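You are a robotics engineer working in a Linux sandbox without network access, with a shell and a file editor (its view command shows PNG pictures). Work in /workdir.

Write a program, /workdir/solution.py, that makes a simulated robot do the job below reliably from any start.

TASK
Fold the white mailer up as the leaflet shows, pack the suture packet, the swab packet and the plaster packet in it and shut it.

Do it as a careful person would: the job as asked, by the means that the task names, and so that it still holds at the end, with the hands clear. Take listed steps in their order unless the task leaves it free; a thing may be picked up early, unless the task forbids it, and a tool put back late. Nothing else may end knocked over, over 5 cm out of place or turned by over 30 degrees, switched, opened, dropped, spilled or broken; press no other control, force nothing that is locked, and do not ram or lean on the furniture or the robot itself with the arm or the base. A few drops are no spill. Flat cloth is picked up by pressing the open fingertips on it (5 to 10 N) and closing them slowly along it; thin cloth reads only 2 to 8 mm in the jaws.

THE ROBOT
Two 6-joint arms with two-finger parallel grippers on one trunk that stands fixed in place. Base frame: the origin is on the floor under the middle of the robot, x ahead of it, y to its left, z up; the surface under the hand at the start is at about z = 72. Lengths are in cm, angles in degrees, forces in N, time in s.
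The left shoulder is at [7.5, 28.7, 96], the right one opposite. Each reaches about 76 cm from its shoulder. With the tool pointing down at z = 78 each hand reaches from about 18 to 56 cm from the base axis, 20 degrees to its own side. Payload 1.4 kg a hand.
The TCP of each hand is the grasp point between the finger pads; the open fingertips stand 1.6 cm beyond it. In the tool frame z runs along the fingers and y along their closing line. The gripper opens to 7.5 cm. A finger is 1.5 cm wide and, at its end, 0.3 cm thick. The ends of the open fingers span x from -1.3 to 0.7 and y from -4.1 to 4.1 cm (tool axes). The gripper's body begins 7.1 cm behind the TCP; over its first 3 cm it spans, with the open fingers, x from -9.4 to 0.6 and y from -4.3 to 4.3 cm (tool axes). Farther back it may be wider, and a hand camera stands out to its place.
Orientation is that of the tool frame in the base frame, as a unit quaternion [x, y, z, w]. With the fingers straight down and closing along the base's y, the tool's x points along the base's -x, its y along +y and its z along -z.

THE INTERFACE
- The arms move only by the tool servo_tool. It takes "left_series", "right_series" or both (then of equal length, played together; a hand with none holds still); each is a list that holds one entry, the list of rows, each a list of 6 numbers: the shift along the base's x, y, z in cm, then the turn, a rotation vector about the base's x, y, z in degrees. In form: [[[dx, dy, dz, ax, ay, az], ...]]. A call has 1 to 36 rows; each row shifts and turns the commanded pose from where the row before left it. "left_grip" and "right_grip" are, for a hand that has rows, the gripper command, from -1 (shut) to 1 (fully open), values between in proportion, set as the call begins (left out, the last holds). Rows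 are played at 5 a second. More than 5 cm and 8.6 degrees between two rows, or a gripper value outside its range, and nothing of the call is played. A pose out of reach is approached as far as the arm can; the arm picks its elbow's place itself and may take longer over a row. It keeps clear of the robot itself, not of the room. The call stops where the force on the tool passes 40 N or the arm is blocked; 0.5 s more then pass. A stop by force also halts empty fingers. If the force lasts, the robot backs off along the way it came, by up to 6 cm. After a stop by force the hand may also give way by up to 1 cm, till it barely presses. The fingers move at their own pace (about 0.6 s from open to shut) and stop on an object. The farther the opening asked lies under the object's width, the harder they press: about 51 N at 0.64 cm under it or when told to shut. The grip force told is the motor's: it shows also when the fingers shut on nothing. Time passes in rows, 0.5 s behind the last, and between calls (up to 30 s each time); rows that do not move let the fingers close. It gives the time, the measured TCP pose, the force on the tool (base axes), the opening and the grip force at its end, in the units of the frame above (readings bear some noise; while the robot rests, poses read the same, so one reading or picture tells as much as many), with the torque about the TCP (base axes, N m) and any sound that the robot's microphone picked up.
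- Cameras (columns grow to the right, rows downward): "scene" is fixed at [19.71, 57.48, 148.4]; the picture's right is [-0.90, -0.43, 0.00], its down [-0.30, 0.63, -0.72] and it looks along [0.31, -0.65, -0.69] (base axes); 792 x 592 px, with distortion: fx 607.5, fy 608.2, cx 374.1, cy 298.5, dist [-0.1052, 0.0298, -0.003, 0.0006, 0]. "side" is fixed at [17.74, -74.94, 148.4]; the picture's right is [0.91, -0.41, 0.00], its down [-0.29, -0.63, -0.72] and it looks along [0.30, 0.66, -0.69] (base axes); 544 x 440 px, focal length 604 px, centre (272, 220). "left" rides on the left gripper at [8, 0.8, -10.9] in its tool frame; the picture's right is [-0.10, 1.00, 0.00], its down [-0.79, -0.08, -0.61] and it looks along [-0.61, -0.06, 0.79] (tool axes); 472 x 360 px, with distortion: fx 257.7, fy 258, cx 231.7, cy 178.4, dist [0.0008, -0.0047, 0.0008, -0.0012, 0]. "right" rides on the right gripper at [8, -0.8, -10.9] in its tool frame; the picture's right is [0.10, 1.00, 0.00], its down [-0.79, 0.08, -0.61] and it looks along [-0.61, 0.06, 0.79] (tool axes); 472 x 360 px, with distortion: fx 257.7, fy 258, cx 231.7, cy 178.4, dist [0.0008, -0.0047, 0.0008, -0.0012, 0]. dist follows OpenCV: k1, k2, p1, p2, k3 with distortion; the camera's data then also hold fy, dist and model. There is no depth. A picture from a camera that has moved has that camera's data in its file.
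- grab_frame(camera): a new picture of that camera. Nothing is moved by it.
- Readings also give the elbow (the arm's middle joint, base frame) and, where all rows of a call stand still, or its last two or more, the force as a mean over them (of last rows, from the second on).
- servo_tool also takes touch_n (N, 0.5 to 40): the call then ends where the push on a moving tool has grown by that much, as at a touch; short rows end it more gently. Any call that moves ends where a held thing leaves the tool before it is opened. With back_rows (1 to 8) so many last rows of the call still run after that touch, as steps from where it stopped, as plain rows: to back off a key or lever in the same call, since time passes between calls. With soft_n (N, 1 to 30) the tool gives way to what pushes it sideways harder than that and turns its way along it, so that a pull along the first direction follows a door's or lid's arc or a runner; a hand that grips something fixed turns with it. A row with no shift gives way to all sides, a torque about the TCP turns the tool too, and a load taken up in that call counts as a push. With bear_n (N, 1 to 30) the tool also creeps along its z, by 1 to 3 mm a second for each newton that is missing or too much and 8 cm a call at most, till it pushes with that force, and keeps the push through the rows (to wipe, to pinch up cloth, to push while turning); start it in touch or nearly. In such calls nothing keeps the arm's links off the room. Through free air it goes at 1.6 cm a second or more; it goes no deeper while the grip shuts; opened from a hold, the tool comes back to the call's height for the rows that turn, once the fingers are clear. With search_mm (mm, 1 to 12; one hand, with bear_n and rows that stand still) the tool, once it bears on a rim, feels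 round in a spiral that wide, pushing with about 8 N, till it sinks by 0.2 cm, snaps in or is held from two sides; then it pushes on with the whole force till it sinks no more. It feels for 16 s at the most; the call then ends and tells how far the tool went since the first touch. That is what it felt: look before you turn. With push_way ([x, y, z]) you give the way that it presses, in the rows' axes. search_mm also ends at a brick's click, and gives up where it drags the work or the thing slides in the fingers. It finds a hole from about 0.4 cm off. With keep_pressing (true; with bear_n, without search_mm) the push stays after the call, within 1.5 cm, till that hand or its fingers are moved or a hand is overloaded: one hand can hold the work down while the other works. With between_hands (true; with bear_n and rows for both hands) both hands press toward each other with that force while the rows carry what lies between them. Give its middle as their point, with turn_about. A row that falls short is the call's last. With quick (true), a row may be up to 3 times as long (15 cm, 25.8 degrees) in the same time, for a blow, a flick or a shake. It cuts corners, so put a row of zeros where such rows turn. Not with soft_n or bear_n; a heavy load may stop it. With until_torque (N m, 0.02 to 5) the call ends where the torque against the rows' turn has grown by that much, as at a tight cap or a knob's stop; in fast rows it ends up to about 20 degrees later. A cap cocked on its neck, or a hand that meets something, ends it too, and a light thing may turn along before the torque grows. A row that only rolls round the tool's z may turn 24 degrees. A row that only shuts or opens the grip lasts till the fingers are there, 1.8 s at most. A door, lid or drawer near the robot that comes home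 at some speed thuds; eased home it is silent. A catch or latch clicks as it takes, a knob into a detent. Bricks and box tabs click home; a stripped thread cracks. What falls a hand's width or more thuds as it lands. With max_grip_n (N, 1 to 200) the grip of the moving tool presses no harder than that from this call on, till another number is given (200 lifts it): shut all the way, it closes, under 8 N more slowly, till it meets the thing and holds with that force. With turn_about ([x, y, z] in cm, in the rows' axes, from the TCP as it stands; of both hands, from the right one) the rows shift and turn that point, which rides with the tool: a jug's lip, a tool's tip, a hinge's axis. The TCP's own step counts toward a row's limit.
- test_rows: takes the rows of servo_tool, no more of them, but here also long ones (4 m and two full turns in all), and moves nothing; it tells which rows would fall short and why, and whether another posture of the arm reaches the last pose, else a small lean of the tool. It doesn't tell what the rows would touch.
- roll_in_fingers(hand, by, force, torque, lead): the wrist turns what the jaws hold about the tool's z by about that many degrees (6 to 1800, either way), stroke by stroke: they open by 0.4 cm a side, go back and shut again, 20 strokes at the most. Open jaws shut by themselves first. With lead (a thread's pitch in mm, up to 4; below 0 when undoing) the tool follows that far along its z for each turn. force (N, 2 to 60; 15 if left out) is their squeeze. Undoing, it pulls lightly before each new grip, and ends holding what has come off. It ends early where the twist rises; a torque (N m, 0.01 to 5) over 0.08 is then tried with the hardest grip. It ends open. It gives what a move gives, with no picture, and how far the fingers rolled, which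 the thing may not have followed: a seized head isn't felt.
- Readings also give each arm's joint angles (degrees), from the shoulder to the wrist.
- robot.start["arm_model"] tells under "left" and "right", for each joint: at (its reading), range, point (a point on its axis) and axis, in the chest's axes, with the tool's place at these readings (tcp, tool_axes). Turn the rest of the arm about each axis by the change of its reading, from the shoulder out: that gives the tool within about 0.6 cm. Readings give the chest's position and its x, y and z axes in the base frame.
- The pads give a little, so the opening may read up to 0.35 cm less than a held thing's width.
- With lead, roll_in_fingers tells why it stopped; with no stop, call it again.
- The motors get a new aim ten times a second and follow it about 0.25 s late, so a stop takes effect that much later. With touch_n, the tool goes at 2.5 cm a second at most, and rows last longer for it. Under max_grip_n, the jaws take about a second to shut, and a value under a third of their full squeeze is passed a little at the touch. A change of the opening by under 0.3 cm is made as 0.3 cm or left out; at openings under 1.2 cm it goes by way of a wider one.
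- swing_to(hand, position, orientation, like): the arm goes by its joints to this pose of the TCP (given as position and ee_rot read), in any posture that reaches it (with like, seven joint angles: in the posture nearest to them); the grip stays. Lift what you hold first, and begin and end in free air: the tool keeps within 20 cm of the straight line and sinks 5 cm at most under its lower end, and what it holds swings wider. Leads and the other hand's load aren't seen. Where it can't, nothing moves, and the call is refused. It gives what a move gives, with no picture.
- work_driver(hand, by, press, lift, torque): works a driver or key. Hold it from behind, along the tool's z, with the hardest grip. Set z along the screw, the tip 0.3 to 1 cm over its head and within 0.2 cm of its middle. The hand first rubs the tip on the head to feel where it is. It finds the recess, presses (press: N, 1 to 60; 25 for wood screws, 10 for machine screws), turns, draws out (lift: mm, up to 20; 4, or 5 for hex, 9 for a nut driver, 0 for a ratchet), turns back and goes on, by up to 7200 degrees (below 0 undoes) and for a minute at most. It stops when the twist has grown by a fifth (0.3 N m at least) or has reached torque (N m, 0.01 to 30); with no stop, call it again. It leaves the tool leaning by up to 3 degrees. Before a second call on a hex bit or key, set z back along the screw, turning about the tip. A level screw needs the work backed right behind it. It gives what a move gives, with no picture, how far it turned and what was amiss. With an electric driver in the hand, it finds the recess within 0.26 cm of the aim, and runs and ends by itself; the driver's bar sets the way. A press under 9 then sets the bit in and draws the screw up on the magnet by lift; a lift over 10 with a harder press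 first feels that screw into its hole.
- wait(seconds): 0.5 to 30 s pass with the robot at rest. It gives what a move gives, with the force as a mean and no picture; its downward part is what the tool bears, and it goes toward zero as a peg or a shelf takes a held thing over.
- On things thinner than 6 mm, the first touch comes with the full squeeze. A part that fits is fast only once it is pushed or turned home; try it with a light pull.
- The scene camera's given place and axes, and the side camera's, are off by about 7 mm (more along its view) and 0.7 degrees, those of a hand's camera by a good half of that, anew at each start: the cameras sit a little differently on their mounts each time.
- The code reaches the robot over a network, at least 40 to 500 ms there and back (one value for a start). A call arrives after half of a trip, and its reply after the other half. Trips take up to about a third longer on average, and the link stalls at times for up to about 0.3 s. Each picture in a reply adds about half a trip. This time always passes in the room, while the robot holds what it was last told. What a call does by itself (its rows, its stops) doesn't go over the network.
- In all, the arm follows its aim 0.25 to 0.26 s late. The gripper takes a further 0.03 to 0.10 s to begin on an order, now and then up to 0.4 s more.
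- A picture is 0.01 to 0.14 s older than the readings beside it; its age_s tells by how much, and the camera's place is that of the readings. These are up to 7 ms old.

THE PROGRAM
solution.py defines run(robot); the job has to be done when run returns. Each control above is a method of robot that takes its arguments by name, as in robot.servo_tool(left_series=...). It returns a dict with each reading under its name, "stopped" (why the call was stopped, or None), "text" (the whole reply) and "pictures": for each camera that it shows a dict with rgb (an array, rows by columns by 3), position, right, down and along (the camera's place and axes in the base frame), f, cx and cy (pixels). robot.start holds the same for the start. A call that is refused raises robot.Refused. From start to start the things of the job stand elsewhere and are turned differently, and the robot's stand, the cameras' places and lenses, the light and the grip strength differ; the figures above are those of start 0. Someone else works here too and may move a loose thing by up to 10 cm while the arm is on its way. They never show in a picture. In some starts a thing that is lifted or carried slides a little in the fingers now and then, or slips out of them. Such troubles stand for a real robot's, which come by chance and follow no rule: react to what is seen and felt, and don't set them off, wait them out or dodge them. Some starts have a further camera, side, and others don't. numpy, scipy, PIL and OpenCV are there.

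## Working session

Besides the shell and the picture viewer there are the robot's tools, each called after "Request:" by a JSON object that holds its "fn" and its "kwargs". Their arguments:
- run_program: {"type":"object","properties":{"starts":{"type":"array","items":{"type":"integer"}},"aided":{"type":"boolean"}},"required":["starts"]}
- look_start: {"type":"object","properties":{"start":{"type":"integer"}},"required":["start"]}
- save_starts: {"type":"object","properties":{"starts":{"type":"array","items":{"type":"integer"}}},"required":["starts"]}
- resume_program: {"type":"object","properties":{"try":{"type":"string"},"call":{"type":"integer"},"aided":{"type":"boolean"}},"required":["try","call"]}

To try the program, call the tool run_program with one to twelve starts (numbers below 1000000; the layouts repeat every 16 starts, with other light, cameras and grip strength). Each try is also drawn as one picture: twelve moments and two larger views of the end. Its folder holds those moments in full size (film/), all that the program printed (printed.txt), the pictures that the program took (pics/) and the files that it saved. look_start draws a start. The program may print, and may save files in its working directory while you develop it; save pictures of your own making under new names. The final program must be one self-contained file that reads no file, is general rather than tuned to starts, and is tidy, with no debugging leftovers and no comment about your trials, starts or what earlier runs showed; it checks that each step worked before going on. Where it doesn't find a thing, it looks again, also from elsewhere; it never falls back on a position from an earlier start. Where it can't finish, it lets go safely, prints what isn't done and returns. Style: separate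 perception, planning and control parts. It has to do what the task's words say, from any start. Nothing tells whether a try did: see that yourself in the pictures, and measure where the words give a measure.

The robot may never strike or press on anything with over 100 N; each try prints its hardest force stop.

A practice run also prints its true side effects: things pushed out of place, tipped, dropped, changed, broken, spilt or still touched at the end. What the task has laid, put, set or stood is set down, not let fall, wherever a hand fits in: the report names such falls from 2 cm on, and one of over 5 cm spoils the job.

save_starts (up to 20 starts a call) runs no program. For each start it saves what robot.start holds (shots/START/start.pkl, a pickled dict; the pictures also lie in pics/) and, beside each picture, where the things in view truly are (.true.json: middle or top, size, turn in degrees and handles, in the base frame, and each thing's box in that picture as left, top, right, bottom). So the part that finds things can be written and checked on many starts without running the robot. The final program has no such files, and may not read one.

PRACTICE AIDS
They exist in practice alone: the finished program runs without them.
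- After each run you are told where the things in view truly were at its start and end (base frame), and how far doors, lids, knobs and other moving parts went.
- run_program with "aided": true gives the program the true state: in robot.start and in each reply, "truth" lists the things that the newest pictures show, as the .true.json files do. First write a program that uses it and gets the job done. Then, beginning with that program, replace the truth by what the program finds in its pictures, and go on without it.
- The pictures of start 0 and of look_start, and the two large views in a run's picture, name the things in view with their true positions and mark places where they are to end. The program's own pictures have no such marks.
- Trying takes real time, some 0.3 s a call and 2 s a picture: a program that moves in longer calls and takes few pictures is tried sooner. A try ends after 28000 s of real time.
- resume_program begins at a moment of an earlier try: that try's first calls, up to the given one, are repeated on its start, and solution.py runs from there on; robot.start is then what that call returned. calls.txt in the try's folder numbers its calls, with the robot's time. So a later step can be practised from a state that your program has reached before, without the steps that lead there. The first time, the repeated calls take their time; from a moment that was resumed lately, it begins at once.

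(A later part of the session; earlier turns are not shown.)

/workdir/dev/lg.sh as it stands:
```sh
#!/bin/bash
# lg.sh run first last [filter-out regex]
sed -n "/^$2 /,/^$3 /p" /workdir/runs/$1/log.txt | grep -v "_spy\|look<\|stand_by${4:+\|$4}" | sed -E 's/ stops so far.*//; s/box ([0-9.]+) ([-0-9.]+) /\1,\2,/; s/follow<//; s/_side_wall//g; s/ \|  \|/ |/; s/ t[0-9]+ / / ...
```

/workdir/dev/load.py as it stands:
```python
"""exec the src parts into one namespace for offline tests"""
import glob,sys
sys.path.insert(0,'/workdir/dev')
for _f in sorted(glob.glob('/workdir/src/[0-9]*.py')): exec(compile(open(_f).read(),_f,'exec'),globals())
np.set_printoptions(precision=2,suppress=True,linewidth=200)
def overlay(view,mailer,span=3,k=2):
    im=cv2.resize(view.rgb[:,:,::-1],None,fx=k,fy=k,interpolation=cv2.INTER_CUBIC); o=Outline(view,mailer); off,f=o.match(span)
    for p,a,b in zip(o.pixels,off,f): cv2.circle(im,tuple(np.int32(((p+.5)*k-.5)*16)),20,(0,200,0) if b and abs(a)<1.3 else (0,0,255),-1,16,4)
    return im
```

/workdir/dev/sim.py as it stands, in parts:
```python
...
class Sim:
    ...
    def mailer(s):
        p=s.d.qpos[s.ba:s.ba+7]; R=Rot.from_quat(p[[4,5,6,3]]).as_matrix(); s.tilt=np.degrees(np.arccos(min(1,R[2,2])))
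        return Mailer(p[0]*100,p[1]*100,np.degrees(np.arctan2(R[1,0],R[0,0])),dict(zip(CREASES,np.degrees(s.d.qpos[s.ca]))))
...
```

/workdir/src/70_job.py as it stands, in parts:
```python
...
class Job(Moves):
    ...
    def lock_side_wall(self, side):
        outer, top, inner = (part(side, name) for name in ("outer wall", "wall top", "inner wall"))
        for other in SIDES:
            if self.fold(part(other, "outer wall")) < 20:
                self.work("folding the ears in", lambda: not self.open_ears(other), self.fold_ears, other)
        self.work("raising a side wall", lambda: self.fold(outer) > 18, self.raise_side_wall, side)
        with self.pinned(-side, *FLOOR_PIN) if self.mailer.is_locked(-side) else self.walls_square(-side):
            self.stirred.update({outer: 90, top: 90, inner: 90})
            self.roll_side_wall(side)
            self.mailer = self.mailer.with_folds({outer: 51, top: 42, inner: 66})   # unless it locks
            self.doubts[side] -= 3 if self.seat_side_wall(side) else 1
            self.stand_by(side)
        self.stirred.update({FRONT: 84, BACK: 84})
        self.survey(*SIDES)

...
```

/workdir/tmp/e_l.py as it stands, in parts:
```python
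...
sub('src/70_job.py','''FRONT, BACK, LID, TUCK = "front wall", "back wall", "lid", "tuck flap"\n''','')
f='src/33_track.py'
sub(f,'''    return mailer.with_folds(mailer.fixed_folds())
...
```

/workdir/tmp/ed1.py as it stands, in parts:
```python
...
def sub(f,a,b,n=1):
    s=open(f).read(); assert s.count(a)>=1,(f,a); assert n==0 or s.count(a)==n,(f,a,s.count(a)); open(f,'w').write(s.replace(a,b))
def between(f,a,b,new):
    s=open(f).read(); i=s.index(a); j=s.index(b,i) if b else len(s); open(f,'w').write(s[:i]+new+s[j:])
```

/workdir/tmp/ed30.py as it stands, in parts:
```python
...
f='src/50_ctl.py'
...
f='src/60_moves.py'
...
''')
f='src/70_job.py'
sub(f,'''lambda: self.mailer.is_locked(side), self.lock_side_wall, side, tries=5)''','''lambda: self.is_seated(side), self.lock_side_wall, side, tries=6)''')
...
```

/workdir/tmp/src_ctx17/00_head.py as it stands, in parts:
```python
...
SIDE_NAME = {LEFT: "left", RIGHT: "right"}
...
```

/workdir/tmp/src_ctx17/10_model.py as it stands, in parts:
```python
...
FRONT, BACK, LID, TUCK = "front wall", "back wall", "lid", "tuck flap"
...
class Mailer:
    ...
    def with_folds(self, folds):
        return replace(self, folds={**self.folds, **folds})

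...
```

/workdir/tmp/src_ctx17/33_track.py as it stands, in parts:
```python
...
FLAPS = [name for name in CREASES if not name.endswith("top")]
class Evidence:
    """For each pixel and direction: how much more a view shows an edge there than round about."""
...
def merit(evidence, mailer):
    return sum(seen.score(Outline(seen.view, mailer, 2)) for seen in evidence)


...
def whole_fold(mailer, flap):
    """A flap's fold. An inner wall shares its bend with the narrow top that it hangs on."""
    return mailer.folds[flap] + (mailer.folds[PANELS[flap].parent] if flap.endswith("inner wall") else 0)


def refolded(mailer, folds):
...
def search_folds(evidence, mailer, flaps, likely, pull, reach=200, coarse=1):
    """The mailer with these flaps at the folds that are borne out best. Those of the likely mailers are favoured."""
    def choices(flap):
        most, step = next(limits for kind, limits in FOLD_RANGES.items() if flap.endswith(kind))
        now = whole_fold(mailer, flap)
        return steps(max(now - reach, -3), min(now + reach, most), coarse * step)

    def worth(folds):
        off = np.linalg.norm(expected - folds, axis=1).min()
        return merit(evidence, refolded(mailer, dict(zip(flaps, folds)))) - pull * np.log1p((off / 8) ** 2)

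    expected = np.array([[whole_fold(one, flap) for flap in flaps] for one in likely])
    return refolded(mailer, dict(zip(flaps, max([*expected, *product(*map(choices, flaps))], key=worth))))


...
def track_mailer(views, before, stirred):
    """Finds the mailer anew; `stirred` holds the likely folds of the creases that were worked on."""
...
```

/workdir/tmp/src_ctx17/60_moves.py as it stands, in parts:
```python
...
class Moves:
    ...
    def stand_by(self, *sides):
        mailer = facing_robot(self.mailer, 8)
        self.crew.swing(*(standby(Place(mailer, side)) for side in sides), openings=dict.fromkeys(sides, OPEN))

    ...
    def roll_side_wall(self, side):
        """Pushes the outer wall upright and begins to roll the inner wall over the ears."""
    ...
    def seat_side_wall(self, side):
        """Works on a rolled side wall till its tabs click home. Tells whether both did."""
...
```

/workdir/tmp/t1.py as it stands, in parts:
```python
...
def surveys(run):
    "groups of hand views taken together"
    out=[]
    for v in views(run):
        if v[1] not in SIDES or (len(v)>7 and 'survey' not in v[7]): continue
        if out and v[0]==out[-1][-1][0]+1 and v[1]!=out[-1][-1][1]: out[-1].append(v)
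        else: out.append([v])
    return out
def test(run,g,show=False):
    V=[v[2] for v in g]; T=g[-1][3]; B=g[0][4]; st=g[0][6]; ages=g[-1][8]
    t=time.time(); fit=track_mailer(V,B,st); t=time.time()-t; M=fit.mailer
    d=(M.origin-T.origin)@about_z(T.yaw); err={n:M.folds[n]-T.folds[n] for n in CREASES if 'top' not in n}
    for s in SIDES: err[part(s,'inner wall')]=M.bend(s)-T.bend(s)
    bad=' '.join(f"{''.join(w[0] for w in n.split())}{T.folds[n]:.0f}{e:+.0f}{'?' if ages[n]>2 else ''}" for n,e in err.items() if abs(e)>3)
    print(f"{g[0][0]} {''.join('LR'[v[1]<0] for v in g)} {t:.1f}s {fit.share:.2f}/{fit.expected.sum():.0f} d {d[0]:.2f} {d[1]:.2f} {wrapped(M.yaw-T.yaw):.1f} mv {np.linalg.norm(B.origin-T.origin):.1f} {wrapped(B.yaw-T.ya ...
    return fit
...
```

```bash
cd /workdir && cat src/30_see.py; cat dev/tk.py tmp/tk.py 2>/dev/null
```

```text
# ======================================================================================
# Perception: cameras, and the mailer's edges in their pictures
# ======================================================================================

class View:
    """A picture and its camera. A hand's view also keeps the arm's readings."""

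    def __init__(self, picture):
        self.rgb = np.asarray(picture["rgb"])
        self.lens = np.array([[picture["f"], 0, picture["cx"]],
                              [0, picture.get("fy", picture["f"]), picture["cy"]], [0, 0, 1]])
        self.distortion = np.array(picture.get("dist", np.zeros(5)), float)
        self.position = self.read_position = np.array(picture["position"], float)
        self.axes = self.read_axes = unit([picture["right"], picture["down"], picture["along"]])
        self.read_pose = self.joints = self.moving = None
        self.grey = cv2.GaussianBlur(self.rgb.astype(np.float32).mean(2), (0, 0), 0.6)
        dark = cv2.GaussianBlur(self.grey, (0, 0), 2.5) < 0.3 * np.percentile(self.grey, 97)
        self.blocked = cv2.dilate(np.uint8(dark), np.ones((7, 7)))      # where the robot is in the way
        self.hidden = np.zeros_like(self.blocked)                       # ... for certain

    def hide(self, shapes):
        """Marks the pixels behind these convex shapes."""
        for pixels in self.project(shapes):
            cv2.fillConvexPoly(self.hidden, cv2.convexHull(np.int32(pixels)), 1)
        self.hidden = cv2.dilate(self.hidden, np.ones((13, 13)))
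        self.blocked |= self.hidden

    def project(self, points):
        local = (points - self.position) @ self.axes.T
        x, y = np.moveaxis(local[..., :2] / np.maximum(local[..., 2:], 0.5), -1, 0)
        k1, k2, p1, p2, _ = self.distortion
        r2 = np.minimum(x * x + y * y, 2)
        scale = 1 + k1 * r2 + k2 * r2 * r2
        bent = np.stack([x * scale + 2 * p1 * x * y + p2 * (r2 + 2 * x * x),
                         y * scale + 2 * p2 * x * y + p1 * (r2 + 2 * y * y)], -1)
        return bent * np.diag(self.lens)[:2] + self.lens[:2, 2]

    def rays(self, pixels):
        flat = cv2.undistortPoints(np.array(pixels, float).reshape(-1, 1, 2), self.lens, self.distortion)[:, 0]
        return np.c_[flat, np.ones(len(flat))] @ self.axes

    def onto_level(self, pixels, z):
        rays = self.rays(pixels)
        return self.position + rays * (z - self.position[2]) / rays[:, 2:]

    def shows(self, pixels, margin=3):
        return ((pixels >= margin) & (pixels < np.array(self.grey.shape[::-1]) - 1 - margin)).all(-1)

    def move(self, change):
        self.position, self.axes = self.position + change[:3], self.axes @ rotation(change[3:]).T


def sampled(image, pixels, order=1):
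    return map_coordinates(image, [pixels[..., 1], pixels[..., 0]], order=order, mode="nearest")


EDGE_SPACING = 0.45


def edge_samples():
    """Points along all outlines of the flat blank: their panel, place and outward direction."""
    names, points, outward = [], [], []
    for name, panel in PANELS.items():
        for a, b in zip(panel.outline, np.roll(panel.outline, -1, 0)):
            length = np.linalg.norm(b - a)
            for share in (steps(0.3, length - 0.3, EDGE_SPACING) / length if length > 0.9 else []):
                u, v = a + share * (b - a)
                on_notch, on_tab = u < -11.6 and abs(v) < 1.3, abs(v) > 22.4 and 1.7 < abs(u) < 4
                if not on_notch and not on_tab:
                    names.append(name)
                    points.append((u, v, CARD / 2))
                    outward.append(((b - a)[1] / length, (a - b)[0] / length, 0))
    return np.array([list(PANELS).index(name) for name in names]), np.array(points), np.array(outward)


EDGE_PANEL, EDGE_POINT, EDGE_OUTWARD = edge_samples()


def carried_by(crease, name):
    return name == crease or name != "floor" and carried_by(crease, PANELS[name].parent)


CARRIED = np.array([[carried_by(crease, name) for crease in CREASES] for name in PANELS])


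def inner_sides(outline):
    """Rows (a, b, c) such that a u + b v + c > 0 within a convex outline."""
    inward = unit(np.roll(outline, -1, 0) - outline) @ [[0, 1], [-1, 0]]
    return np.resize(np.c_[inward, 0.02 - (outline * inward).sum(1)], (10, 3))


INNER_SIDES = np.float32([inner_sides(panel.outline) for panel in PANELS.values()])


def panel_hits(frames, eye, targets):
    """For each panel and each ray from the eye through a target: at what share of the way they meet (inf: never)."""
    turns, shifts = (np.float32(items) for items in zip(*frames.values()))
    start = np.einsum("pi,pij->pj", np.float32(eye) - shifts, turns)[..., None]
    rays = turns.transpose(0, 2, 1) @ np.float32(targets - eye).T
    share = (np.float32(CARD) * (start[:, 2] > CARD / 2) - start[:, 2]) / (rays[:, 2] + 1e-9)
    spots = start + share[:, None] * rays
    spots[:, 2] = 1
    return np.where((share > 0) & ((INNER_SIDES @ spots).min(1) > 0), share, np.inf)


class Outline:
    """The edges of the mailer that a view should show."""

    def __init__(self, view, mailer, every=1):
        frames = mailer.panel_frames()
        turns, shifts = (np.array(items) for items in zip(*frames.values()))
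        points, outward = ((turns[EDGE_PANEL] @ vectors[..., None])[..., 0] for vectors in (EDGE_POINT, EDGE_OUTWARD))
        points, normal = points + shifts[EDGE_PANEL], turns[EDGE_PANEL, :, 2]
        sight = view.position - points
        facing = (unit(sight) * normal).sum(1, keepdims=True)
        normal = normal * np.sign(facing)
        points = points + normal * CARD / 2 * np.minimum(np.abs(facing) / 0.15, 1)
        pixels = view.project(points)
        keep = every * np.flatnonzero((view.shows(pixels) & (sight @ view.axes[2] < -2))[::every])
        keep = keep[sampled(view.blocked, pixels[keep], 0) == 0]
        hits = panel_hits(frames, view.position, points[keep] - 0.1 * outward[keep])
        hits[EDGE_PANEL[keep], np.arange(len(keep))] = np.inf
        keep = keep[hits.min(0) > 1]
        points, pixels, outward, normal, facing = (values[keep] for values in (points, pixels, outward, normal, facing))
        along = view.project(points + 0.05 * np.cross(normal, outward)) - pixels
        length = np.linalg.norm(along, axis=1) / 0.05 * EDGE_SPACING
        clear, alone = length > 0.7, np.ones(len(keep), bool)
        for beyond in (0.25, 0.6):
            hits = panel_hits(frames, view.position, points + beyond * outward)
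            nothing = np.isinf(hits.min(0))
            same_shade = np.abs((turns[hits.argmin(0), :, 2] * normal).sum(1)) > cosd(30)
            clear &= nothing | ~same_shade | (hits.min(0) > 1.04)
            alone &= nothing
        across = along @ [[0, 1], [-1, 0]]
        across *= ((view.project(points + 0.05 * outward) - pixels) * across).sum(1, keepdims=True)
        self.view, self.panel, self.length = view, EDGE_PANEL[keep][clear], every * length[clear]
        self.points, self.pixels, self.across = points[clear], pixels[clear], unit(across[clear] + 1e-12)
        self.lit = (alone & (normal[:, 2] > 0.8) & (np.abs(facing[:, 0]) > 0.15))[clear]    # brighter than what is behind

    def weights(self):
        """The length of edge (px) that each point stands for; edges that fall on each other share it."""
        pixels, across, length = np.float32(self.pixels), np.float32(self.across), np.float32(self.length)
        off, along = ((pixels @ way.T - (pixels * way).sum(1)) for way in (across, across[:, ::-1] * np.float32([1, -1])))
        overlap = np.maximum(1 - np.abs(along) / np.maximum(length[:, None], length), 0) * np.minimum(length[:, None] / length, 1)
        return np.minimum(length, 10) / np.maximum((overlap * np.clip(2 - np.abs(off) / 2, 0, 1) * (across @ across.T) ** 2).sum(0), 1)

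    def contrast(self, offsets):
        """How much each point's surroundings look like its edge, at these offsets across it."""
        spots = self.pixels[:, None] + offsets[None, :, None] * self.across[:, None]
        inner, outer = (sampled(self.view.grey, spots + way * self.across[:, None]) for way in (-0.75, 0.75))
        drop = np.where(self.lit[:, None], (inner - outer) * (inner > 100), 30 * np.tanh(np.abs(inner - outer) / 30))
        return drop * (sampled(self.view.blocked, spots, 0) == 0)

    def match(self, span):
        """The offset of the likeliest edge within the span (px) from each point, and whether there is one."""
        offsets = np.arange(-span - 0.25, span + 0.26, 0.25)
        contrast = self.contrast(offsets)
        peaks = (contrast[:, 1:-1] >= np.maximum(contrast[:, :-2], contrast[:, 2:])) * contrast[:, 1:-1]
        best = (peaks * np.exp(-0.5 * (offsets[1:-1] / span) ** 2)).argmax(1)
        return offsets[best + 1], peaks[np.arange(len(best)), best] > np.where(self.lit, 12, 6)

    def gradients(self, mailer):
        """How the points move across their edges (px) with the mailer's place, its folds and the camera."""
        by_point = np.stack([((self.view.project(self.points + 0.01 * axis) - self.pixels) * self.across).sum(1)
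                             for axis in np.eye(3)], 1) / 0.01

        def by_turn(pivot):
            return np.radians(np.cross(self.points - pivot, by_point))

        frames, by_folds = mailer.panel_frames(), []
        for name in CREASES:
            (turn, shift), panel = frames[name], PANELS[name]
            by_folds.append(by_turn(turn @ [*panel.crease, CARD / 2] + shift) @ turn @ [*panel.axis, 0])
        return (np.c_[by_point[:, :2], by_turn(mailer.origin)[:, 2], np.transpose(by_folds) * CARRIED[self.panel]],
                -np.c_[by_point, by_turn(self.view.position)])


@dataclass
class Fit:
    mailer: Mailer
    support: np.ndarray     # for each panel, how many points of its edges were found
    expected: np.ndarray    # ... and how many should have been in sight
    covariance: np.ndarray  # of the place, the folds and each view's camera

    @property
    def share(self):
        return self.support.sum() / max(self.expected.sum(), 1)


def fit_edges(views, mailer, spans, place=(0, 0), folds=0, camera=(0, 0)):
    """Moves the mailer and the views' cameras, within these spreads, till the edges match the pictures."""
    spread = np.r_[place[0], place[0], place[1], np.broadcast_to(folds, len(CREASES)),
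                   np.tile(np.repeat(camera, 3), len(views))] + 1e-4
    own, change = 3 + len(CREASES), np.zeros(len(spread))
    for span in spans:
        rows, misses, support, expected = [], [], np.zeros(len(PANELS)), np.zeros(len(PANELS))
        for index, view in enumerate(views):
            outline = Outline(view, mailer)
            offsets, found = outline.match(span)
            row = np.zeros((len(offsets), len(spread)))
            row[:, :own], row[:, own + 6 * index:own + 6 * index + 6] = outline.gradients(mailer)
            rows.append(row[found])
            misses.append(offsets[found])
            np.add.at(support, outline.panel, found & (np.abs(offsets) < 1.3))
            np.add.at(expected, outline.panel, 1)
        rows, misses, step = np.vstack(rows), np.concatenate(misses), np.zeros(len(spread))
        for scale in np.array([1, 0.5, 0.3, 0.2, 0.2]) * span:
            weights = 1 / (1 + ((misses - rows @ step) / scale) ** 2) / max(1, scale) ** 2
            covariance = np.linalg.inv(rows.T * weights @ rows + np.diag(spread ** -2))
            step = covariance @ (rows.T @ (weights * misses) - change / spread ** 2)
        change += step
        mailer = Mailer(mailer.x + step[0], mailer.y + step[1], mailer.yaw + step[2],
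                        {name: mailer.folds[name] + more for name, more in zip(CREASES, step[3:])})
        for view, move in zip(views, step[own:].reshape(-1, 6)):
            view.move(move)
    return Fit(mailer, support, expected, covariance)


def aim_roughly(view, mailer, reach=8):
    """Turns a view's camera, by up to `reach` about each axis, to where the mailer's outline fits best."""
    outline = Outline(view, mailer)
    pixels, across = outline.pixels[outline.lit], outline.across[outline.lit]
    smooth = cv2.GaussianBlur(view.grey, (0, 0), 3)
    slope = np.dstack(np.gradient(smooth)[::-1]) * (cv2.dilate(view.blocked, np.ones((9, 9))) == 0)[..., None]
    slope /= np.linalg.norm(slope, axis=2, keepdims=True) + 1.5
    rays = (outline.points[outline.lit] - view.position) @ view.axes.T
    turns = np.array(np.meshgrid(steps(-reach, reach, 0.8), steps(-reach, reach, 0.8), steps(-reach, reach, 2)))
    turns = turns.reshape(3, -1).T
    turned = np.einsum("ni,kij->knj", rays, Rotation.from_rotvec(turns, degrees=True).as_matrix())
    spots = np.rint(turned[..., :2] / turned[..., 2:] * view.lens[0, 0] + view.lens[:2, 2]).astype(int)
    inside = view.shows(spots)
    spots[~inside] = 0
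    score = (-(slope[spots[..., 1], spots[..., 0]] * across).sum(2) * inside).sum(1)
    view.move(np.r_[0, 0, 0, turns[score.argmax()] @ view.axes])


def calibrate_arm(arm, views, blank):
    """Fits an arm's errors to its camera's views of the flat blank; tells how many views agree."""
    for rough in (True, False):
        sightings = []
        for view in views:
            view.position, view.axes = arm.true_camera(view)
            if rough:
                aim_roughly(view, blank)
            fit = fit_edges([view], blank, (16, 12, 8, 5, 3, 3) if rough else (8, 5, 3, 3), camera=(1.5, 4))
            if fit.share > 0.6 and fit.support.sum() > 50:
                sightings.append((view, view.position, view.axes, fit.covariance[-6:, -6:]))
        misfits = arm.calibrate(sightings)
    return np.count_nonzero(misfits < 3)


def calibrate_arms(arms, views, blank):
    """Calibrates both arms, whose feet also tell where the blank lies. Gives the blank, or None if views disagree."""
    for arm, own in zip(arms, views):
        arm.errors = np.zeros_like(arm.errors)
        calibrate_arm(arm, own, blank)
    shift = np.mean([arm.errors[12:14] for arm in arms], 0)
    blank = blank.moved_to(*blank.pose - [*shift, 0])
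    for arm in arms:
        arm.errors[12:14] -= shift
    return blank if min(calibrate_arm(arm, own, blank) for arm, own in zip(arms, views)) >= 5 else None


"tracker prototype helpers"
import sys; sys.path.insert(0,'/workdir/dev')
from vw import *
import pickle,time,os
def brief(M,ref=None,thr=3): return ' '.join(f"{''.join(w[0] for w in n.split())}{v:.0f}" for n,v in M.folds.items() if abs(v-(ref.folds[n] if ref else 0))>thr)
def crop(view,M,im,k,pad=14):
    px=np.vstack([view.project(c) for c in M.corners()]); h,w=view.grey.shape
    a=np.clip(px.min(0)-pad,0,[w,h]).astype(int)*k; b=np.clip(px.max(0)+pad,0,[w,h]).astype(int)*k
    return im[a[1]:b[1],a[0]:b[0]]
def tile(ims,cols,w=420,h=420,f='/workdir/tmp/m.png'):
    out=[]
    for lab,im in ims:
        s=min(w/im.shape[1],h/im.shape[0]); im=cv2.resize(im,None,fx=s,fy=s,interpolation=cv2.INTER_AREA)[:h,:w]; t=np.zeros((h,w,3),np.uint8); t[:im.shape[0],:im.shape[1]]=im
        cv2.putText(t,str(lab),(3,14),0,.5,(0,0,255),1); out.append(t)
    while len(out)%cols: out.append(out[0]*0)
    cv2.imwrite(f,np.vstack([np.hstack(out[i:i+cols]) for i in range(0,len(out),cols)]))
```

```bash
cd /workdir/tmp && cat > t10.py <<'E'
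from t1 import *
for run,n,flap in [(33,152,'right inner wall'),(35,125,'right inner wall'),(37,139,'right inner wall'),(45,137,'left inner wall'),(38,93,FRONT),(40,208,FRONT),(46,145,BACK),(43,583,'right lid wing'),(43,594,'left lid wing'),(35,390,'left back ear')]:
    g=[g for g in surveys(f'053_start{run}') if g[-1][0]==n][0]; fit=test('',g); V=[v[2] for v in g]; ev=[Evidence(v,1.3) for v in V]; T=g[-1][3]
    print('   ',run,flap,'true',round(whole_fold(T,flap)),'before',round(whole_fold(g[0][4],flap)),g[0][6])
    M=fit.mailer; s=[(f,merit(ev,refolded(M,{flap:f}))) for f in range(0,112,4)]; b=max(x for _,x in s); print('   ',' '.join(f'{f}:{x-b:.0f}' for f,x in s))
E
python3 t10.py; W=150 ../dev/lg.sh 053_start43 305 332 'look<\|swing'
```

```text
152 R 1.1s 0.96/424 d 0.16 0.19 0.2 mv 0.6 1 | riw23+28
    33 right inner wall true 22 before 0 {'right inner wall': 22}
    0:-27 4:-15 8:-14 12:-7 16:0 20:-21 24:-32 28:-32 32:-35 36:-38 40:-22 44:-22 48:-30 52:-13 56:-22 60:-43 64:-35 68:-45 72:-49 76:-45 80:-41 84:-40 88:-45 92:-27 96:-37 100:-26 104:-44 108:-49
125 R 1.1s 0.92/324 d -0.04 0.13 -0.1 mv 0.5 1 | riw24+29
    35 right inner wall true 23 before 0 {'right inner wall': 22}
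    0:-17 4:-14 8:-12 12:-6 16:0 20:-5 24:-23 28:-26 32:-38 36:-40 40:-35 44:-36 48:-48 52:-16 56:-46 60:-22 64:-51 68:-55 72:-60 76:-61 80:-58 84:-59 88:-58 92:-54 96:-51 100:-37 104:-50 108:-63
139 R 1.1s 0.91/325 d 0.07 0.09 0.1 mv 0.2 1 | riw22+31
    37 right inner wall true 22 before 0 {'right inner wall': 22}
    0:-25 4:-20 8:-21 12:-11 16:0 20:-25 24:-41 28:-46 32:-50 36:-50 40:-48 44:-47 48:-52 52:-23 56:-59 60:-28 64:-68 68:-72 72:-76 76:-78 80:-75 84:-72 88:-70 92:-70 96:-63 100:-47 104:-57 108:-74
137 L 1.2s 0.88/338 d 0.10 -0.05 -0.5 mv 0.1 -2 | liw22+29
    45 left inner wall true 22 before 0 {'left inner wall': 22}
    0:-17 4:-16 8:-13 12:-7 16:0 20:-9 24:-31 28:-31 32:-38 36:-39 40:-30 44:-30 48:-33 52:-14 56:-42 60:-39 64:-53 68:-43 72:-57 76:-56 80:-55 84:-54 88:-54 92:-56 96:-33 100:-45 104:-46 108:-58
92 LR 2.3s 0.83/824 d 0.01 -0.03 -0.4 mv 0.4 -1 | fw22+29
    38 front wall true 22 before 0 {'front wall': 23}
    0:-122 4:-106 8:-101 12:-98 16:-80 20:-39 24:-38 28:-85 32:-2 36:-18 40:-26 44:-36 48:-32 52:0 56:-72 60:-63 64:-52 68:-77 72:-77 76:-73 80:-66 84:-56 88:-63 92:-82 96:-90 100:-95 104:-107 108:-109
208 L 1.1s 0.76/316 d 0.02 0.13 0.4 mv 0.1 1 | fw62+15 lfe8-12 riw5+10
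    40 front wall true 62 before 76 {'left front ear': 78}
    0:-79 4:-79 8:-79 12:-78 16:-78 20:-78 24:-76 28:-74 32:-47 36:-47 40:-44 44:-43 48:-42 52:-43 56:-39 60:0 64:-12 68:-64 72:-68 76:-70 80:-70 84:-68 88:-72 92:-49 96:-42 100:-79 104:-55 108:-52
144 LR 9.3s 0.71/971 d -0.35 0.61 0.4 mv 4.2 2 | fw67-12 bw0+41 low1+6? liw1-5 rfe-0+5?
    46 back wall true 0 before 0 {'front wall': 80}
    0:-64 4:-107 8:-141 12:-146 16:-159 20:-165 24:-164 28:-167 32:-64 36:-55 40:0 44:-70 48:-42 52:-85 56:-140 60:-141 64:-127 68:-148 72:-148 76:-145 80:-135 84:-131 88:-137 92:-150 96:-155 100:-162 104:-163 108:-154
582 LR 39.6s 0.79/594 d -0.02 -0.12 0.3 mv 7.2 -14 | fw91-4 llw94-19? rlw89-21
    43 right lid wing true 89 before 77 {}
    0:-81 4:-81 8:-81 12:-74 16:-50 20:-49 24:-50 28:-52 32:-19 36:-17 40:-17 44:-18 48:-17 52:-15 56:-16 60:-11 64:-15 68:-8 72:0 76:-1 80:-6 84:-10 88:-11 92:-11 96:-13 100:-13 104:-15 108:-14
593 LR 1.4s 0.83/600 d -0.06 -0.24 1.1 mv 1.6 7 | l62-8? llw94-20
    43 left lid wing true 94 before 75 {}
    0:-83 4:-86 8:-78 12:-74 16:-49 20:-50 24:-52 28:-52 32:-22 36:-21 40:-21 44:-20 48:-19 52:-19 56:-19 60:-17 64:-14 68:-4 72:-3 76:-2 80:-4 84:-0 88:0 92:-1 96:-2 100:-3 104:-5 108:-7
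389 LR 2.0s 0.92/597 d 0.07 -0.29 -0.1 mv 0.3 -0 | lfe84+7 lbe84-17
    35 left back ear true 84 before 70 {}
    0:-17 4:-14 8:-11 12:-9 16:-9 20:-9 24:-8 28:-8 32:-3 36:-3 40:-4 44:-2 48:-2 52:-3 56:-2 60:-0 64:0 68:-3 72:-5 76:-6 80:-8 84:-7 88:-7 92:-6 96:-7 100:-6 104:-6 108:-12
305 grip<squeeze 42.6,0.6,-3 | r [-0.6 8.9 2.6] F[-1 0 1] op1.0 g8
306 grip<squeeze 42.6,0.6,-3 | r [-0.6 8.9 2.6] F[-2 0 0] op1.7
307 grip<squeeze 42.6,0.6,-3 | r [-0.6 9. 2.6] F[0 1 -3] op0.9 g52 STOP 4 held thing left the tool; the commanded pose is now the measured one
308 grip<squeeze 42.6,0.6,-3 | l [-1.6 9.6 5.6] F[1 -1 -19] op3.7
309 grip<squeeze 42.6,0.6,-3 | r [-0.6 8.9 2.6] F[-2 2 -1] op0.9 g52
310 stroke 42.6,0.6,-3 | r [-1.1 9.4 2. ] F[0 0 -28] op0.9 g52
311 stroke 42.6,0.6,-3 | r [-0.7 9. 2.5] F[0 0 -3] op0.9 g52
312 stroke 42.6,0.6,-3 | r [-1.7 8.9 1.6] F[2 -2 -2] op2.0
313 stroke 42.6,0.6,-3 | r [-1.3 9. 1.7] F[-1 1 0] op1.4
314 grip<squeeze 42.6,0.6,-3 | r [-1.4 9.1 1.6] F[-1 3 1] op1.4
315 grip<squeeze 42.6,0.6,-3 | r [-1.3 9.2 1.6] F[0 1 -1] op0.9 g11
316 grip<squeeze 42.5,0.5,-3 | r [-1.3 9.1 1.6] F[0 3 0] op1.5
317 grip<squeeze 42.5,0.5,-3 | r [-1.3 9.1 1.6] F[-1 2 0] op0.9 g15
318 stroke 42.5,0.5,-3 | Rtop=81 Rin=100 | r [-1.7 9.4 0.4] F[-3 2 -26] op0.9 g15 heard:click, click
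319 stroke 42.5,0.5,-3 | r [-1.4 8.9 0.8] F[4 -3 -14] op0.9 g15
320 seat 42.3,0.4,-5 | front=91 Lfe=62 Lbe=65 | r [-1. 8.7 2.7] F[0 -1 2] op3.5
321 seat 42.3,0.4,-5 | r [-1.2 8.4 2.8] F[0 -2 0] op5.5
322 seat 42.3,0.4,-5 | r [-1.1 8.3 2.9] F[1 -3 0] op7.5
323 seat 42.3,0.4,-5 | back=91 | r [-0.2 14.1 14.3] F[-3 3 0] op7.5
325 lift_off_ears 42.2,0.4,-5 | l [-1.9 10.2 8.3] F[-2 -1 2] op3.7
326 let_go_of_ears 42.2,0.4,-5 | l [-2.1 14.3 10.7] F[1 -1 1] op3.7
330 SEEN 2v 11.0s 0.70/720 d -0.06 -0.01 0.7 Rout90-55 Rin179-42 WRONG 
330 MARK locking a side wall
330 MARK folding the ears in
332 approach 42.2,0.4,-5 | r [-1.3 3.4 1.8] F[0 0 -3] op0.0
```

```bash
cd /workdir && cat > tmp/ed25.py <<'E'
from ed1 import *
T,J='src/33_track.py','src/70_job.py'
sub(T,'''    """The mailer with these flaps at the folds that are borne out best. Those of the likely mailers are favoured."""
''','''    """The mailer with these flaps at the folds that are borne out best.

    Those of the likely mailers are favoured. A flap may well have sprung back from them, but hardly gone farther.
    """
''')
sub(T,'''        off = np.linalg.norm(expected - folds, axis=1).min()
        return merit(evidence, refolded(mailer, dict(zip(flaps, folds)))) - pull * np.log1p((off / 8) ** 2)
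''','''        off, beyond = np.linalg.norm(expected - folds, axis=1).min(), (folds - expected.max(0)).max()
        doubt = pull * np.log1p((off / 8) ** 2) + np.interp(beyond, (10, 18), (0, 40))
        return merit(evidence, refolded(mailer, dict(zip(flaps, folds)))) - doubt
''')
between(J,'''            self.stirred.update({outer: 90, top: 90''','''            self.stand_by(side)
        self.stirred.update({FRONT: 84''','''            locked = {outer: 90, top: 90, inner: 90}
            self.stirred.update(locked)
            self.roll_side_wall(side)
            self.mailer = self.mailer.with_folds({outer: 51, top: 42, inner: 66})   # unless it locks
            self.doubts[side] -= 1
            if self.seat_side_wall(side):
                self.mailer, self.stirred, self.doubts[side] = self.mailer.with_folds(locked), {}, 0
''')
E
PYTHONPATH=tmp python3 tmp/ed25.py; cd tmp; cat > t11.py <<'E'
from t1 import *
lim={34:250,37:240,39:245,45:245,46:2000,33:2000,35:2000,38:2000,40:2000,43:2000,36:400,47:100}
for run in map(int,sys.argv[1:]):
    n=0
    for g in surveys(f'053_start{run}'):
        T,ages=g[-1][3],g[-1][8]
        if g[0][0]>lim[run] or len(g)>2: continue
        M=track_mailer([v[2] for v in g],g[0][4],g[0][6]).mailer; n+=1
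        far=SIDE_NAME[-g[0][1]] if len(g)==1 else '#'; d=np.linalg.norm(M.origin-T.origin)
        err={f:(round(whole_fold(T,f)),round(whole_fold(M,f)-whole_fold(T,f))) for f in FLAPS if ages[f]<len(g) and not f.startswith(far) and abs(whole_fold(M,f)-whole_fold(T,f))>9}
        if err or d>.8: print(run,g[-1][0],len(g),round(d,1),err,flush=True)
    print(run,'n',n,flush=True)
E
(timeout 570 python3 t11.py 33 34 35 37 39 45 > o1 2>&1 & timeout 570 python3 t11.py 46 40 43 38 > o2 2>&1; wait); cat o1 o2
```

```text
33 218 1 0.2 {'back wall': (64, 11)}
33 298 2 0.1 {'right inner wall': (5, 187)}
33 n 41
34 n 19
35 54 2 0.8 {}
35 260 2 0.2 {'right inner wall': (4, 89)}
35 380 2 0.3 {'left back ear': (84, -14)}
35 390 2 0.3 {'left back ear': (84, -17)}
35 n 40
37 54 2 1.2 {}
37 193 1 0.1 {'back wall': (63, 10)}
37 240 1 0.2 {'front wall': (76, 11), 'back wall': (54, -10)}
37 n 19
39 n 18
45 171 1 0.6 {'back wall': (76, -9)}
45 n 18
46 n 42
40 208 1 0.1 {'front wall': (62, 15), 'left front ear': (8, -12)}
40 215 1 0.1 {'back wall': (60, 13)}
40 219 2 0.1 {'right inner wall': (11, -9)}
40 242 1 0.1 {'right inner wall': (11, -10)}
40 249 1 0.2 {'right inner wall': (12, -10)}
40 284 1 0.2 {'right inner wall': (21, 9)}
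40 n 57
43 182 1 0.1 {'front wall': (78, 10)}
43 198 1 0.1 {'front wall': (78, 10)}
43 284 1 0.1 {'right inner wall': (20, 12)}
43 286 1 0.1 {'right inner wall': (20, 12)}
43 288 1 0.1 {'right inner wall': (20, 15)}
43 290 1 0.1 {'right inner wall': (20, 14)}
43 330 2 0.1 {'right outer wall': (90, -55), 'right inner wall': (179, -42)}
43 550 2 0.4 {'left lid wing': (94, -12)}
43 561 2 0.2 {'left lid wing': (94, -12), 'right lid wing': (89, -11)}
43 572 2 0.2 {'left lid wing': (94, -13), 'right lid wing': (89, -12)}
```

```bash
cd /workdir && cat tmp/w2.py; cat dev/sim.py | head -120
```

```text
import sys; sys.path.insert(0,'/workdir/dev')
from sim import *
sim,job=make(Mailer(41.5,0,0,folds(front=88,back=88,fe=80,be=80,Lout=90,Ltop=90,Lin=90,Rout=32,Rtop=2,Rin=20)),verbose=True)
sim.check=False; sim.top[CREASES.index('right wall top')]=30
job.survey=job.locate; job.stand_by(*SIDES)
job.lock_side_wall(RIGHT)
"""Own MuJoCo stand-in of robot + mailer, for designing moves. Sim(start, mailer) acts as `robot`."""
import mujoco, pickle, copy
from load import *
import geo
from scipy.spatial.transform import Rotation as Rot
ST=pickle.load(open('/workdir/shots/10/start.pkl','rb'))
def f(v): return ' '.join(f'{x:.5f}' for x in np.ravel(v))
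def short(n): return n.replace('white mailer ','').replace('right ','R').replace('left ','L').replace(' wall','').replace('wall ','').replace('front ear','fe').replace('back ear','be').replace('lid wing','wing').replace(' flap','').replace('outer','out').replace('inner','in')
def clen(n): return {'front':18.2,'back':18.2,'lid':16.7,'tuck':15.8,'fe':5.5,'be':5.5,'out':10.8,'top':10.3,'in':10.3,'wing':9.5}[short(n).lstrip('LR')]
PACK={'suture':(9.5,4.8),'swab':(7,5.4),'plaster':(8.5,4.2)}
class Sim:
    class Refused(Exception): pass
    def __init__(s,mailer,q0=None,packets={},mu=1.3,lag=.5,card=.45):
        s.arm={h:Arm(ST,g) for h,g in(('left',1),('right',-1))}; A='';B='';ACT='';EQ=''; s.verts={}
        def mesh(name,v,extra):
            nonlocal A
            A+=f'<mesh name="{name}" vertex="{f(v/100)}"/>'; s.verts[name]=v
            return f'<geom name="{name}" type="mesh" mesh="{name}" {extra}/>'
        for h,a in s.arm.items():
            P=geo.arm_parts(geo.KIN[h],h,a.home,0); on={1:['upper'],2:['fore','elbow'],3:['j4','l4','j5'],4:[],5:['plate','motor','crank','bar','cam']}
            ex=f'contype="2" conaffinity="0" priority="1" mass="0.001" condim="3" friction="{mu}"'
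            for i in range(6):
                B+=f'<body name="{h}{i}" gravcomp="1"><inertial pos="{f(a.points[i]/100)}" mass=".05" diaginertia=".001 .001 .001"/><joint name="{h}{i}" pos="{f(a.points[i]/100)}" axis="{f(a.axes[i])}" armature="{STIFFNESS[i]*.002}" damping="{STIFFNESS[i]*.08}" frictionloss="{STIFFNESS[i]*np.radians(FRICTION_LAG[i])*lag}" solreffriction=".004 1" solimpfriction=".99 .999 .001"/>'
                for k in on.get(i,[]): B+=mesh(f'{h[0]}.{k}',P[k],ex)
                ACT+=f'<position name="{h}{i}" joint="{h}{i}" kp="{STIFFNESS[i]}"/>'
            for sg,n in((1,'fa'),(-1,'fb')):
                B+=f'<body name="{h}{n}" gravcomp="1"><inertial pos="{f(a.tcp/100)}" mass=".03" diaginertia="1e-5 1e-5 1e-5"/><joint name="{h}{n}" type="slide" axis="{f(sg*a.tool[:,1])}" range="0 .0375" armature=".3" damping="20"/>'+''.join(mesh(f'{h[0]}.{n}{j}',P[f'{n}{j}'],ex) for j in range(4))+'</body>'
            B+='</body>'*6; ACT+=f'<position name="{h}g" joint="{h}fa" kp="16000" kv="100" forcerange="-100 100"/>'; EQ+=f'<joint joint1="{h}fa" joint2="{h}fb" solref=".004 1" solimp=".99 .999 .001"/>'
        def panel(n):
            p=PANELS[n]; o=p.outline
            x=f'<body name="{short(n)}">'+('<freejoint name="box"/>' if n=='floor' else f'<joint name="{short(n)}" pos="{f([p.crease[0]/100,p.crease[1]/100,.0015])}" axis="{f([*p.axis,0])}" range="-40 172" armature="2e-5" damping="{clen(n)*3e-4}" stiffness=".5" frictionloss=".001" solreffriction=".004 1" solimpfriction=".99 .999 .001"/>')
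            ex=f'contype="1" conaffinity="3" density="150" friction="{card}" condim="3"'
            if short(n) in('Lin','Rin'): o=o-[0,.08]*np.sign(o)*(np.abs(o)>20)
            if len(o)==4 and 'inner' not in n:
                lo,hi=o.min(0),o.max(0); s.verts[short(n)]=np.array([[*a,z] for a in o for z in(0,.3)])
                x+=f'<geom name="{short(n)}" type="box" pos="{f([*(lo+hi)/200,.0015])}" size="{f([*(hi-lo)/200,.0015])}" {ex}/>'
            else: x+=mesh(short(n),np.array([[*a,z] for a in o for z in(0,.3)]),ex)
            return x+''.join(panel(c) for c in CREASES if PANELS[c].parent==n)+'</body>'
        B+=panel('floor')
        for n,(x,y,yaw) in packets.items():
            L,W=PACK[n]; s.verts[n]=geo.boxv([-L/2,L/2],[-W/2,W/2],[-.8,.8]); B+=f'<body name="{n}" pos="{x/100} {y/100} .728" euler="0 0 {yaw}"><freejoint/><geom name="{n}" type="box" size="{L/200} {W/200} .008" mass=".015" contype="1" conaffinity="3" friction=".5"/></body>'
        s.m=m=mujoco.MjModel.from_xml_string(f'<mujoco><option timestep=".002" integrator="implicitfast" cone="elliptic" impratio="20"/><default><geom solref=".004 1" solimp=".97 .999 .0005"/></default><asset>{A}</asset><worldbody><geom name="table" type="plane" pos="0 0 .72" size="2 2 .1" contype="1" conaffinity="3" friction=".45"/>{B}</worldbody><actuator>{ACT}</actuator><equality>{EQ}</equality></mujoco>')
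        s.d=d=mujoco.MjData(m); adr=lambda n:m.joint(n).qposadr[0]
        s.ja={h:[adr(f'{h}{i}') for i in range(6)] for h in s.arm}; s.ca=np.array([adr(short(n)) for n in CREASES]); s.cj=np.array([m.joint(short(n)).id for n in CREASES]); s.ba=adr('box')
        s.My=np.array([clen(n)*.007 for n in CREASES]); s.rest=np.array([mailer.folds[n] for n in CREASES],float); s.top=s.rest/.56+10; s.locked=set()
        d.qpos[s.ca]=np.radians(s.rest); d.qpos[s.ba:s.ba+7]=[*mailer.origin/100,cosd(mailer.yaw/2),0,0,sind(mailer.yaw/2)]
        s.q={};s.cmd={};s.g={};s.gt={}
        for h,g in(('left',1),('right',-1)):
            w=parked(g); a=s.arm[h]; s.q[h]=a.solve(w.point,w.turn,np.array(ST[h+'_joint angles'])[JOINTS],TIP,a.limits); s.cmd[h]=a.pose(s.q[h]); s.g[h]=s.gt[h]=7.5
            d.qpos[s.ja[h]]=np.radians(s.q[h]-a.home); d.qpos[adr(h+'fa')]=d.qpos[adr(h+'fb')]=.0375
        for side in(1,-1):
            if mailer.folds[part(side,'wall top')]==90: s.locked.add(side)
        s.n=0; s.film=[]; s.touch={}; s.guard=[]; s.tick(); s.start=dict(ST,**s.reply())
    def mailer(s):
        p=s.d.qpos[s.ba:s.ba+7]; R=Rot.from_quat(p[[4,5,6,3]]).as_matrix(); s.tilt=np.degrees(np.arccos(min(1,R[2,2])))
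        return Mailer(p[0]*100,p[1]*100,np.degrees(np.arctan2(R[1,0],R[0,0])),dict(zip(CREASES,np.degrees(s.d.qpos[s.ca]))))
    def tick(s):
        m,d=s.m,s.d; th=np.degrees(d.qpos[s.ca]); s.top=np.maximum(s.top,np.abs(th)); rg=.44*s.top+5.6; s.rest=np.clip(s.rest,th-rg,th+rg)
        k=s.My*np.interp(s.top,(12,28),(s.unbroken,1))/np.radians(rg); rest=s.rest.copy(); m.dof_frictionloss[m.jnt_dofadr[s.cj]]=s.My*.12
        for side in(1,-1):
            i=[CREASES.index(part(side,n)) for n in('outer wall','wall top','inner wall')]
            if side not in s.locked and abs(th[i[0]]-90)<7 and abs(th[i].sum()-270)<6: s.locked.add(side); s.sound='click'
            if side in s.locked: k[i]=3; rest[i]=90
        m.jnt_stiffness[s.cj]=k; m.qpos_spring[s.ca]=np.radians(rest)
        for h,a in s.arm.items():
            i=m.actuator(h+'0').id; d.ctrl[i:i+6]=np.radians(s.q[h]-a.home); s.g[h]+=np.clip(s.gt[h]-s.g[h],-.2,.2); d.ctrl[i+6]=s.g[h]/200-(.003 if s.g[h]<.01 else 0)
        mujoco.mj_step(m,d,10)
    def note(s):
        m,d=s.m,s.d; F=np.zeros(6); tot={}
        for i,c in enumerate(d.contact):
            a,b=sorted(m.geom(g).name for g in c.geom); 
            if '.' in b: a,b=b,a
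            if '.' in a or s.all and 'table' not in(a,b):
                mujoco.mj_contactForce(m,d,i,F); tot[a+'>'+b]=tot.get(a+'>'+b,0)+np.linalg.norm(F[:3])
        for k,v in tot.items():
            if v>.05: s.touch[k]=max(s.touch.get(k,0),v)
        s.film.append((s.n,d.qpos.copy()))
        if s.watch and len(s.film)%s.every==0:
            M=s.mailer(); t=' '.join(f'{k}:{v:.1f}' for k,v in tot.items() if v>.05 and k[0] in s.who)
            if t: print('    ',s.n,f'{M.x:.1f} {M.yaw:.1f} T{s.tilt:.0f}',' '.join(f'{short(n)}={v:.0f}' for n,v in M.folds.items() if short(n) in s.watch),t)
    unbroken=3; watch=(); every=2; who='l'
    all=False; check=True; avoid=()
    def reply(s,**more):
        r=dict(stopped=None,t=s.d.time,pictures={},**more)
        if getattr(s,'sound',None): r['heard']=s.sound; s.sound=None
        for h,a in s.arm.items():
            q=np.degrees(s.d.qpos[s.ja[h]])+a.home; p,R=a.pose(q)
            r.update({h+'_position':p,h+'_ee_rot':Rot.from_matrix(R).as_quat(),h+'_joint angles':np.insert(q,2,0),h+'_opening':round(s.d.joint(h+'fa').qpos[0]*200,2),h+'_wrist_force':np.zeros(3),h+'_grasp_force':max(0,-s.d.actuator(h+'g').force[0]/2)})
        return r
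    def servo_tool(s,max_grip_n=None,**a):
        s.n+=1; s.touch={}; s.guard=[]; H=[h for h in s.arm if h+'_series' in a]; n=len(a[H[0]+'_series'][0]); worst=[(9,),(9,),(9,)]; more={}
        for h in H:
            if h+'_grip' in a: s.gt[h]=(a[h+'_grip']+1)*3.75
            if max_grip_n: s.m.actuator(h+'g').forcerange=np.array([-2,2])*min(max_grip_n,51)
        for i in range(n):
            q0=dict(s.q); q1=dict(s.q)
            for h in H:
                r=np.array(a[h+'_series'][0][i]); s.cmd[h]=s.cmd[h][0]+r[:3],rotation(r[3:])@s.cmd[h][1]
                q=s.arm[h].solve(*s.cmd[h],s.q[h],np.zeros(3),s.arm[h].limits+[[-2],[2]])
                if q is None: more['out of reach']=1
                else: q1[h]=q
            for t in np.arange(1,11)/10: s.q={h:q0[h]+t*(q1[h]-q0[h]) for h in q0}; s.tick()
            s.note()
            if s.check and (i%3==0 or i==n-1):
                A={h:geo.arm_parts(geo.KIN[h],h,s.q[h],s.g[h]) for h in s.q}
                worst[0]=min(worst[0],geo.nearest(A['left'],A['right'],3),key=lambda x:x[0])
                for h in H: worst[1]=min(worst[1],geo.nearest({k:v for k,v in A[h].items() if k!='upper'},{'beam':geo.BEAM},3),key=lambda x:x[0])
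                if s.avoid:
                    B={n:s.verts[n]@s.d.xmat[s.m.geom(n).bodyid[0]].reshape(3,3).T+s.d.xpos[s.m.geom(n).bodyid[0]]*100 for n in s.avoid}
                    for h in H: worst[2]=min(worst[2],geo.nearest({k:v for k,v in A[h].items() if k!='upper'},B,3),key=lambda x:x[0])
        s.guard=[f'GUARD {w[0]:.1f} {w[1]} {w[2]}' for w in worst if w[0]<2.5]
        for _ in range(25): s.tick()
        s.note(); return s.reply(**more)
    def wait(s,seconds):
        s.n+=1; s.touch={}; s.guard=[]
        for _ in range(int(seconds*50)): s.tick()
        s.note(); return s.reply()
    def picture(s,qpos,eye,at=(0,0,6),f=620,W=400,H=310):
        m=s.m; d=mujoco.MjData(m); d.qpos[:]=qpos; mujoco.mj_kinematics(m,d); parts=[]; c=np.r_[qpos[s.ba:s.ba+2]*100,72]
        for n,v in s.verts.items():
```

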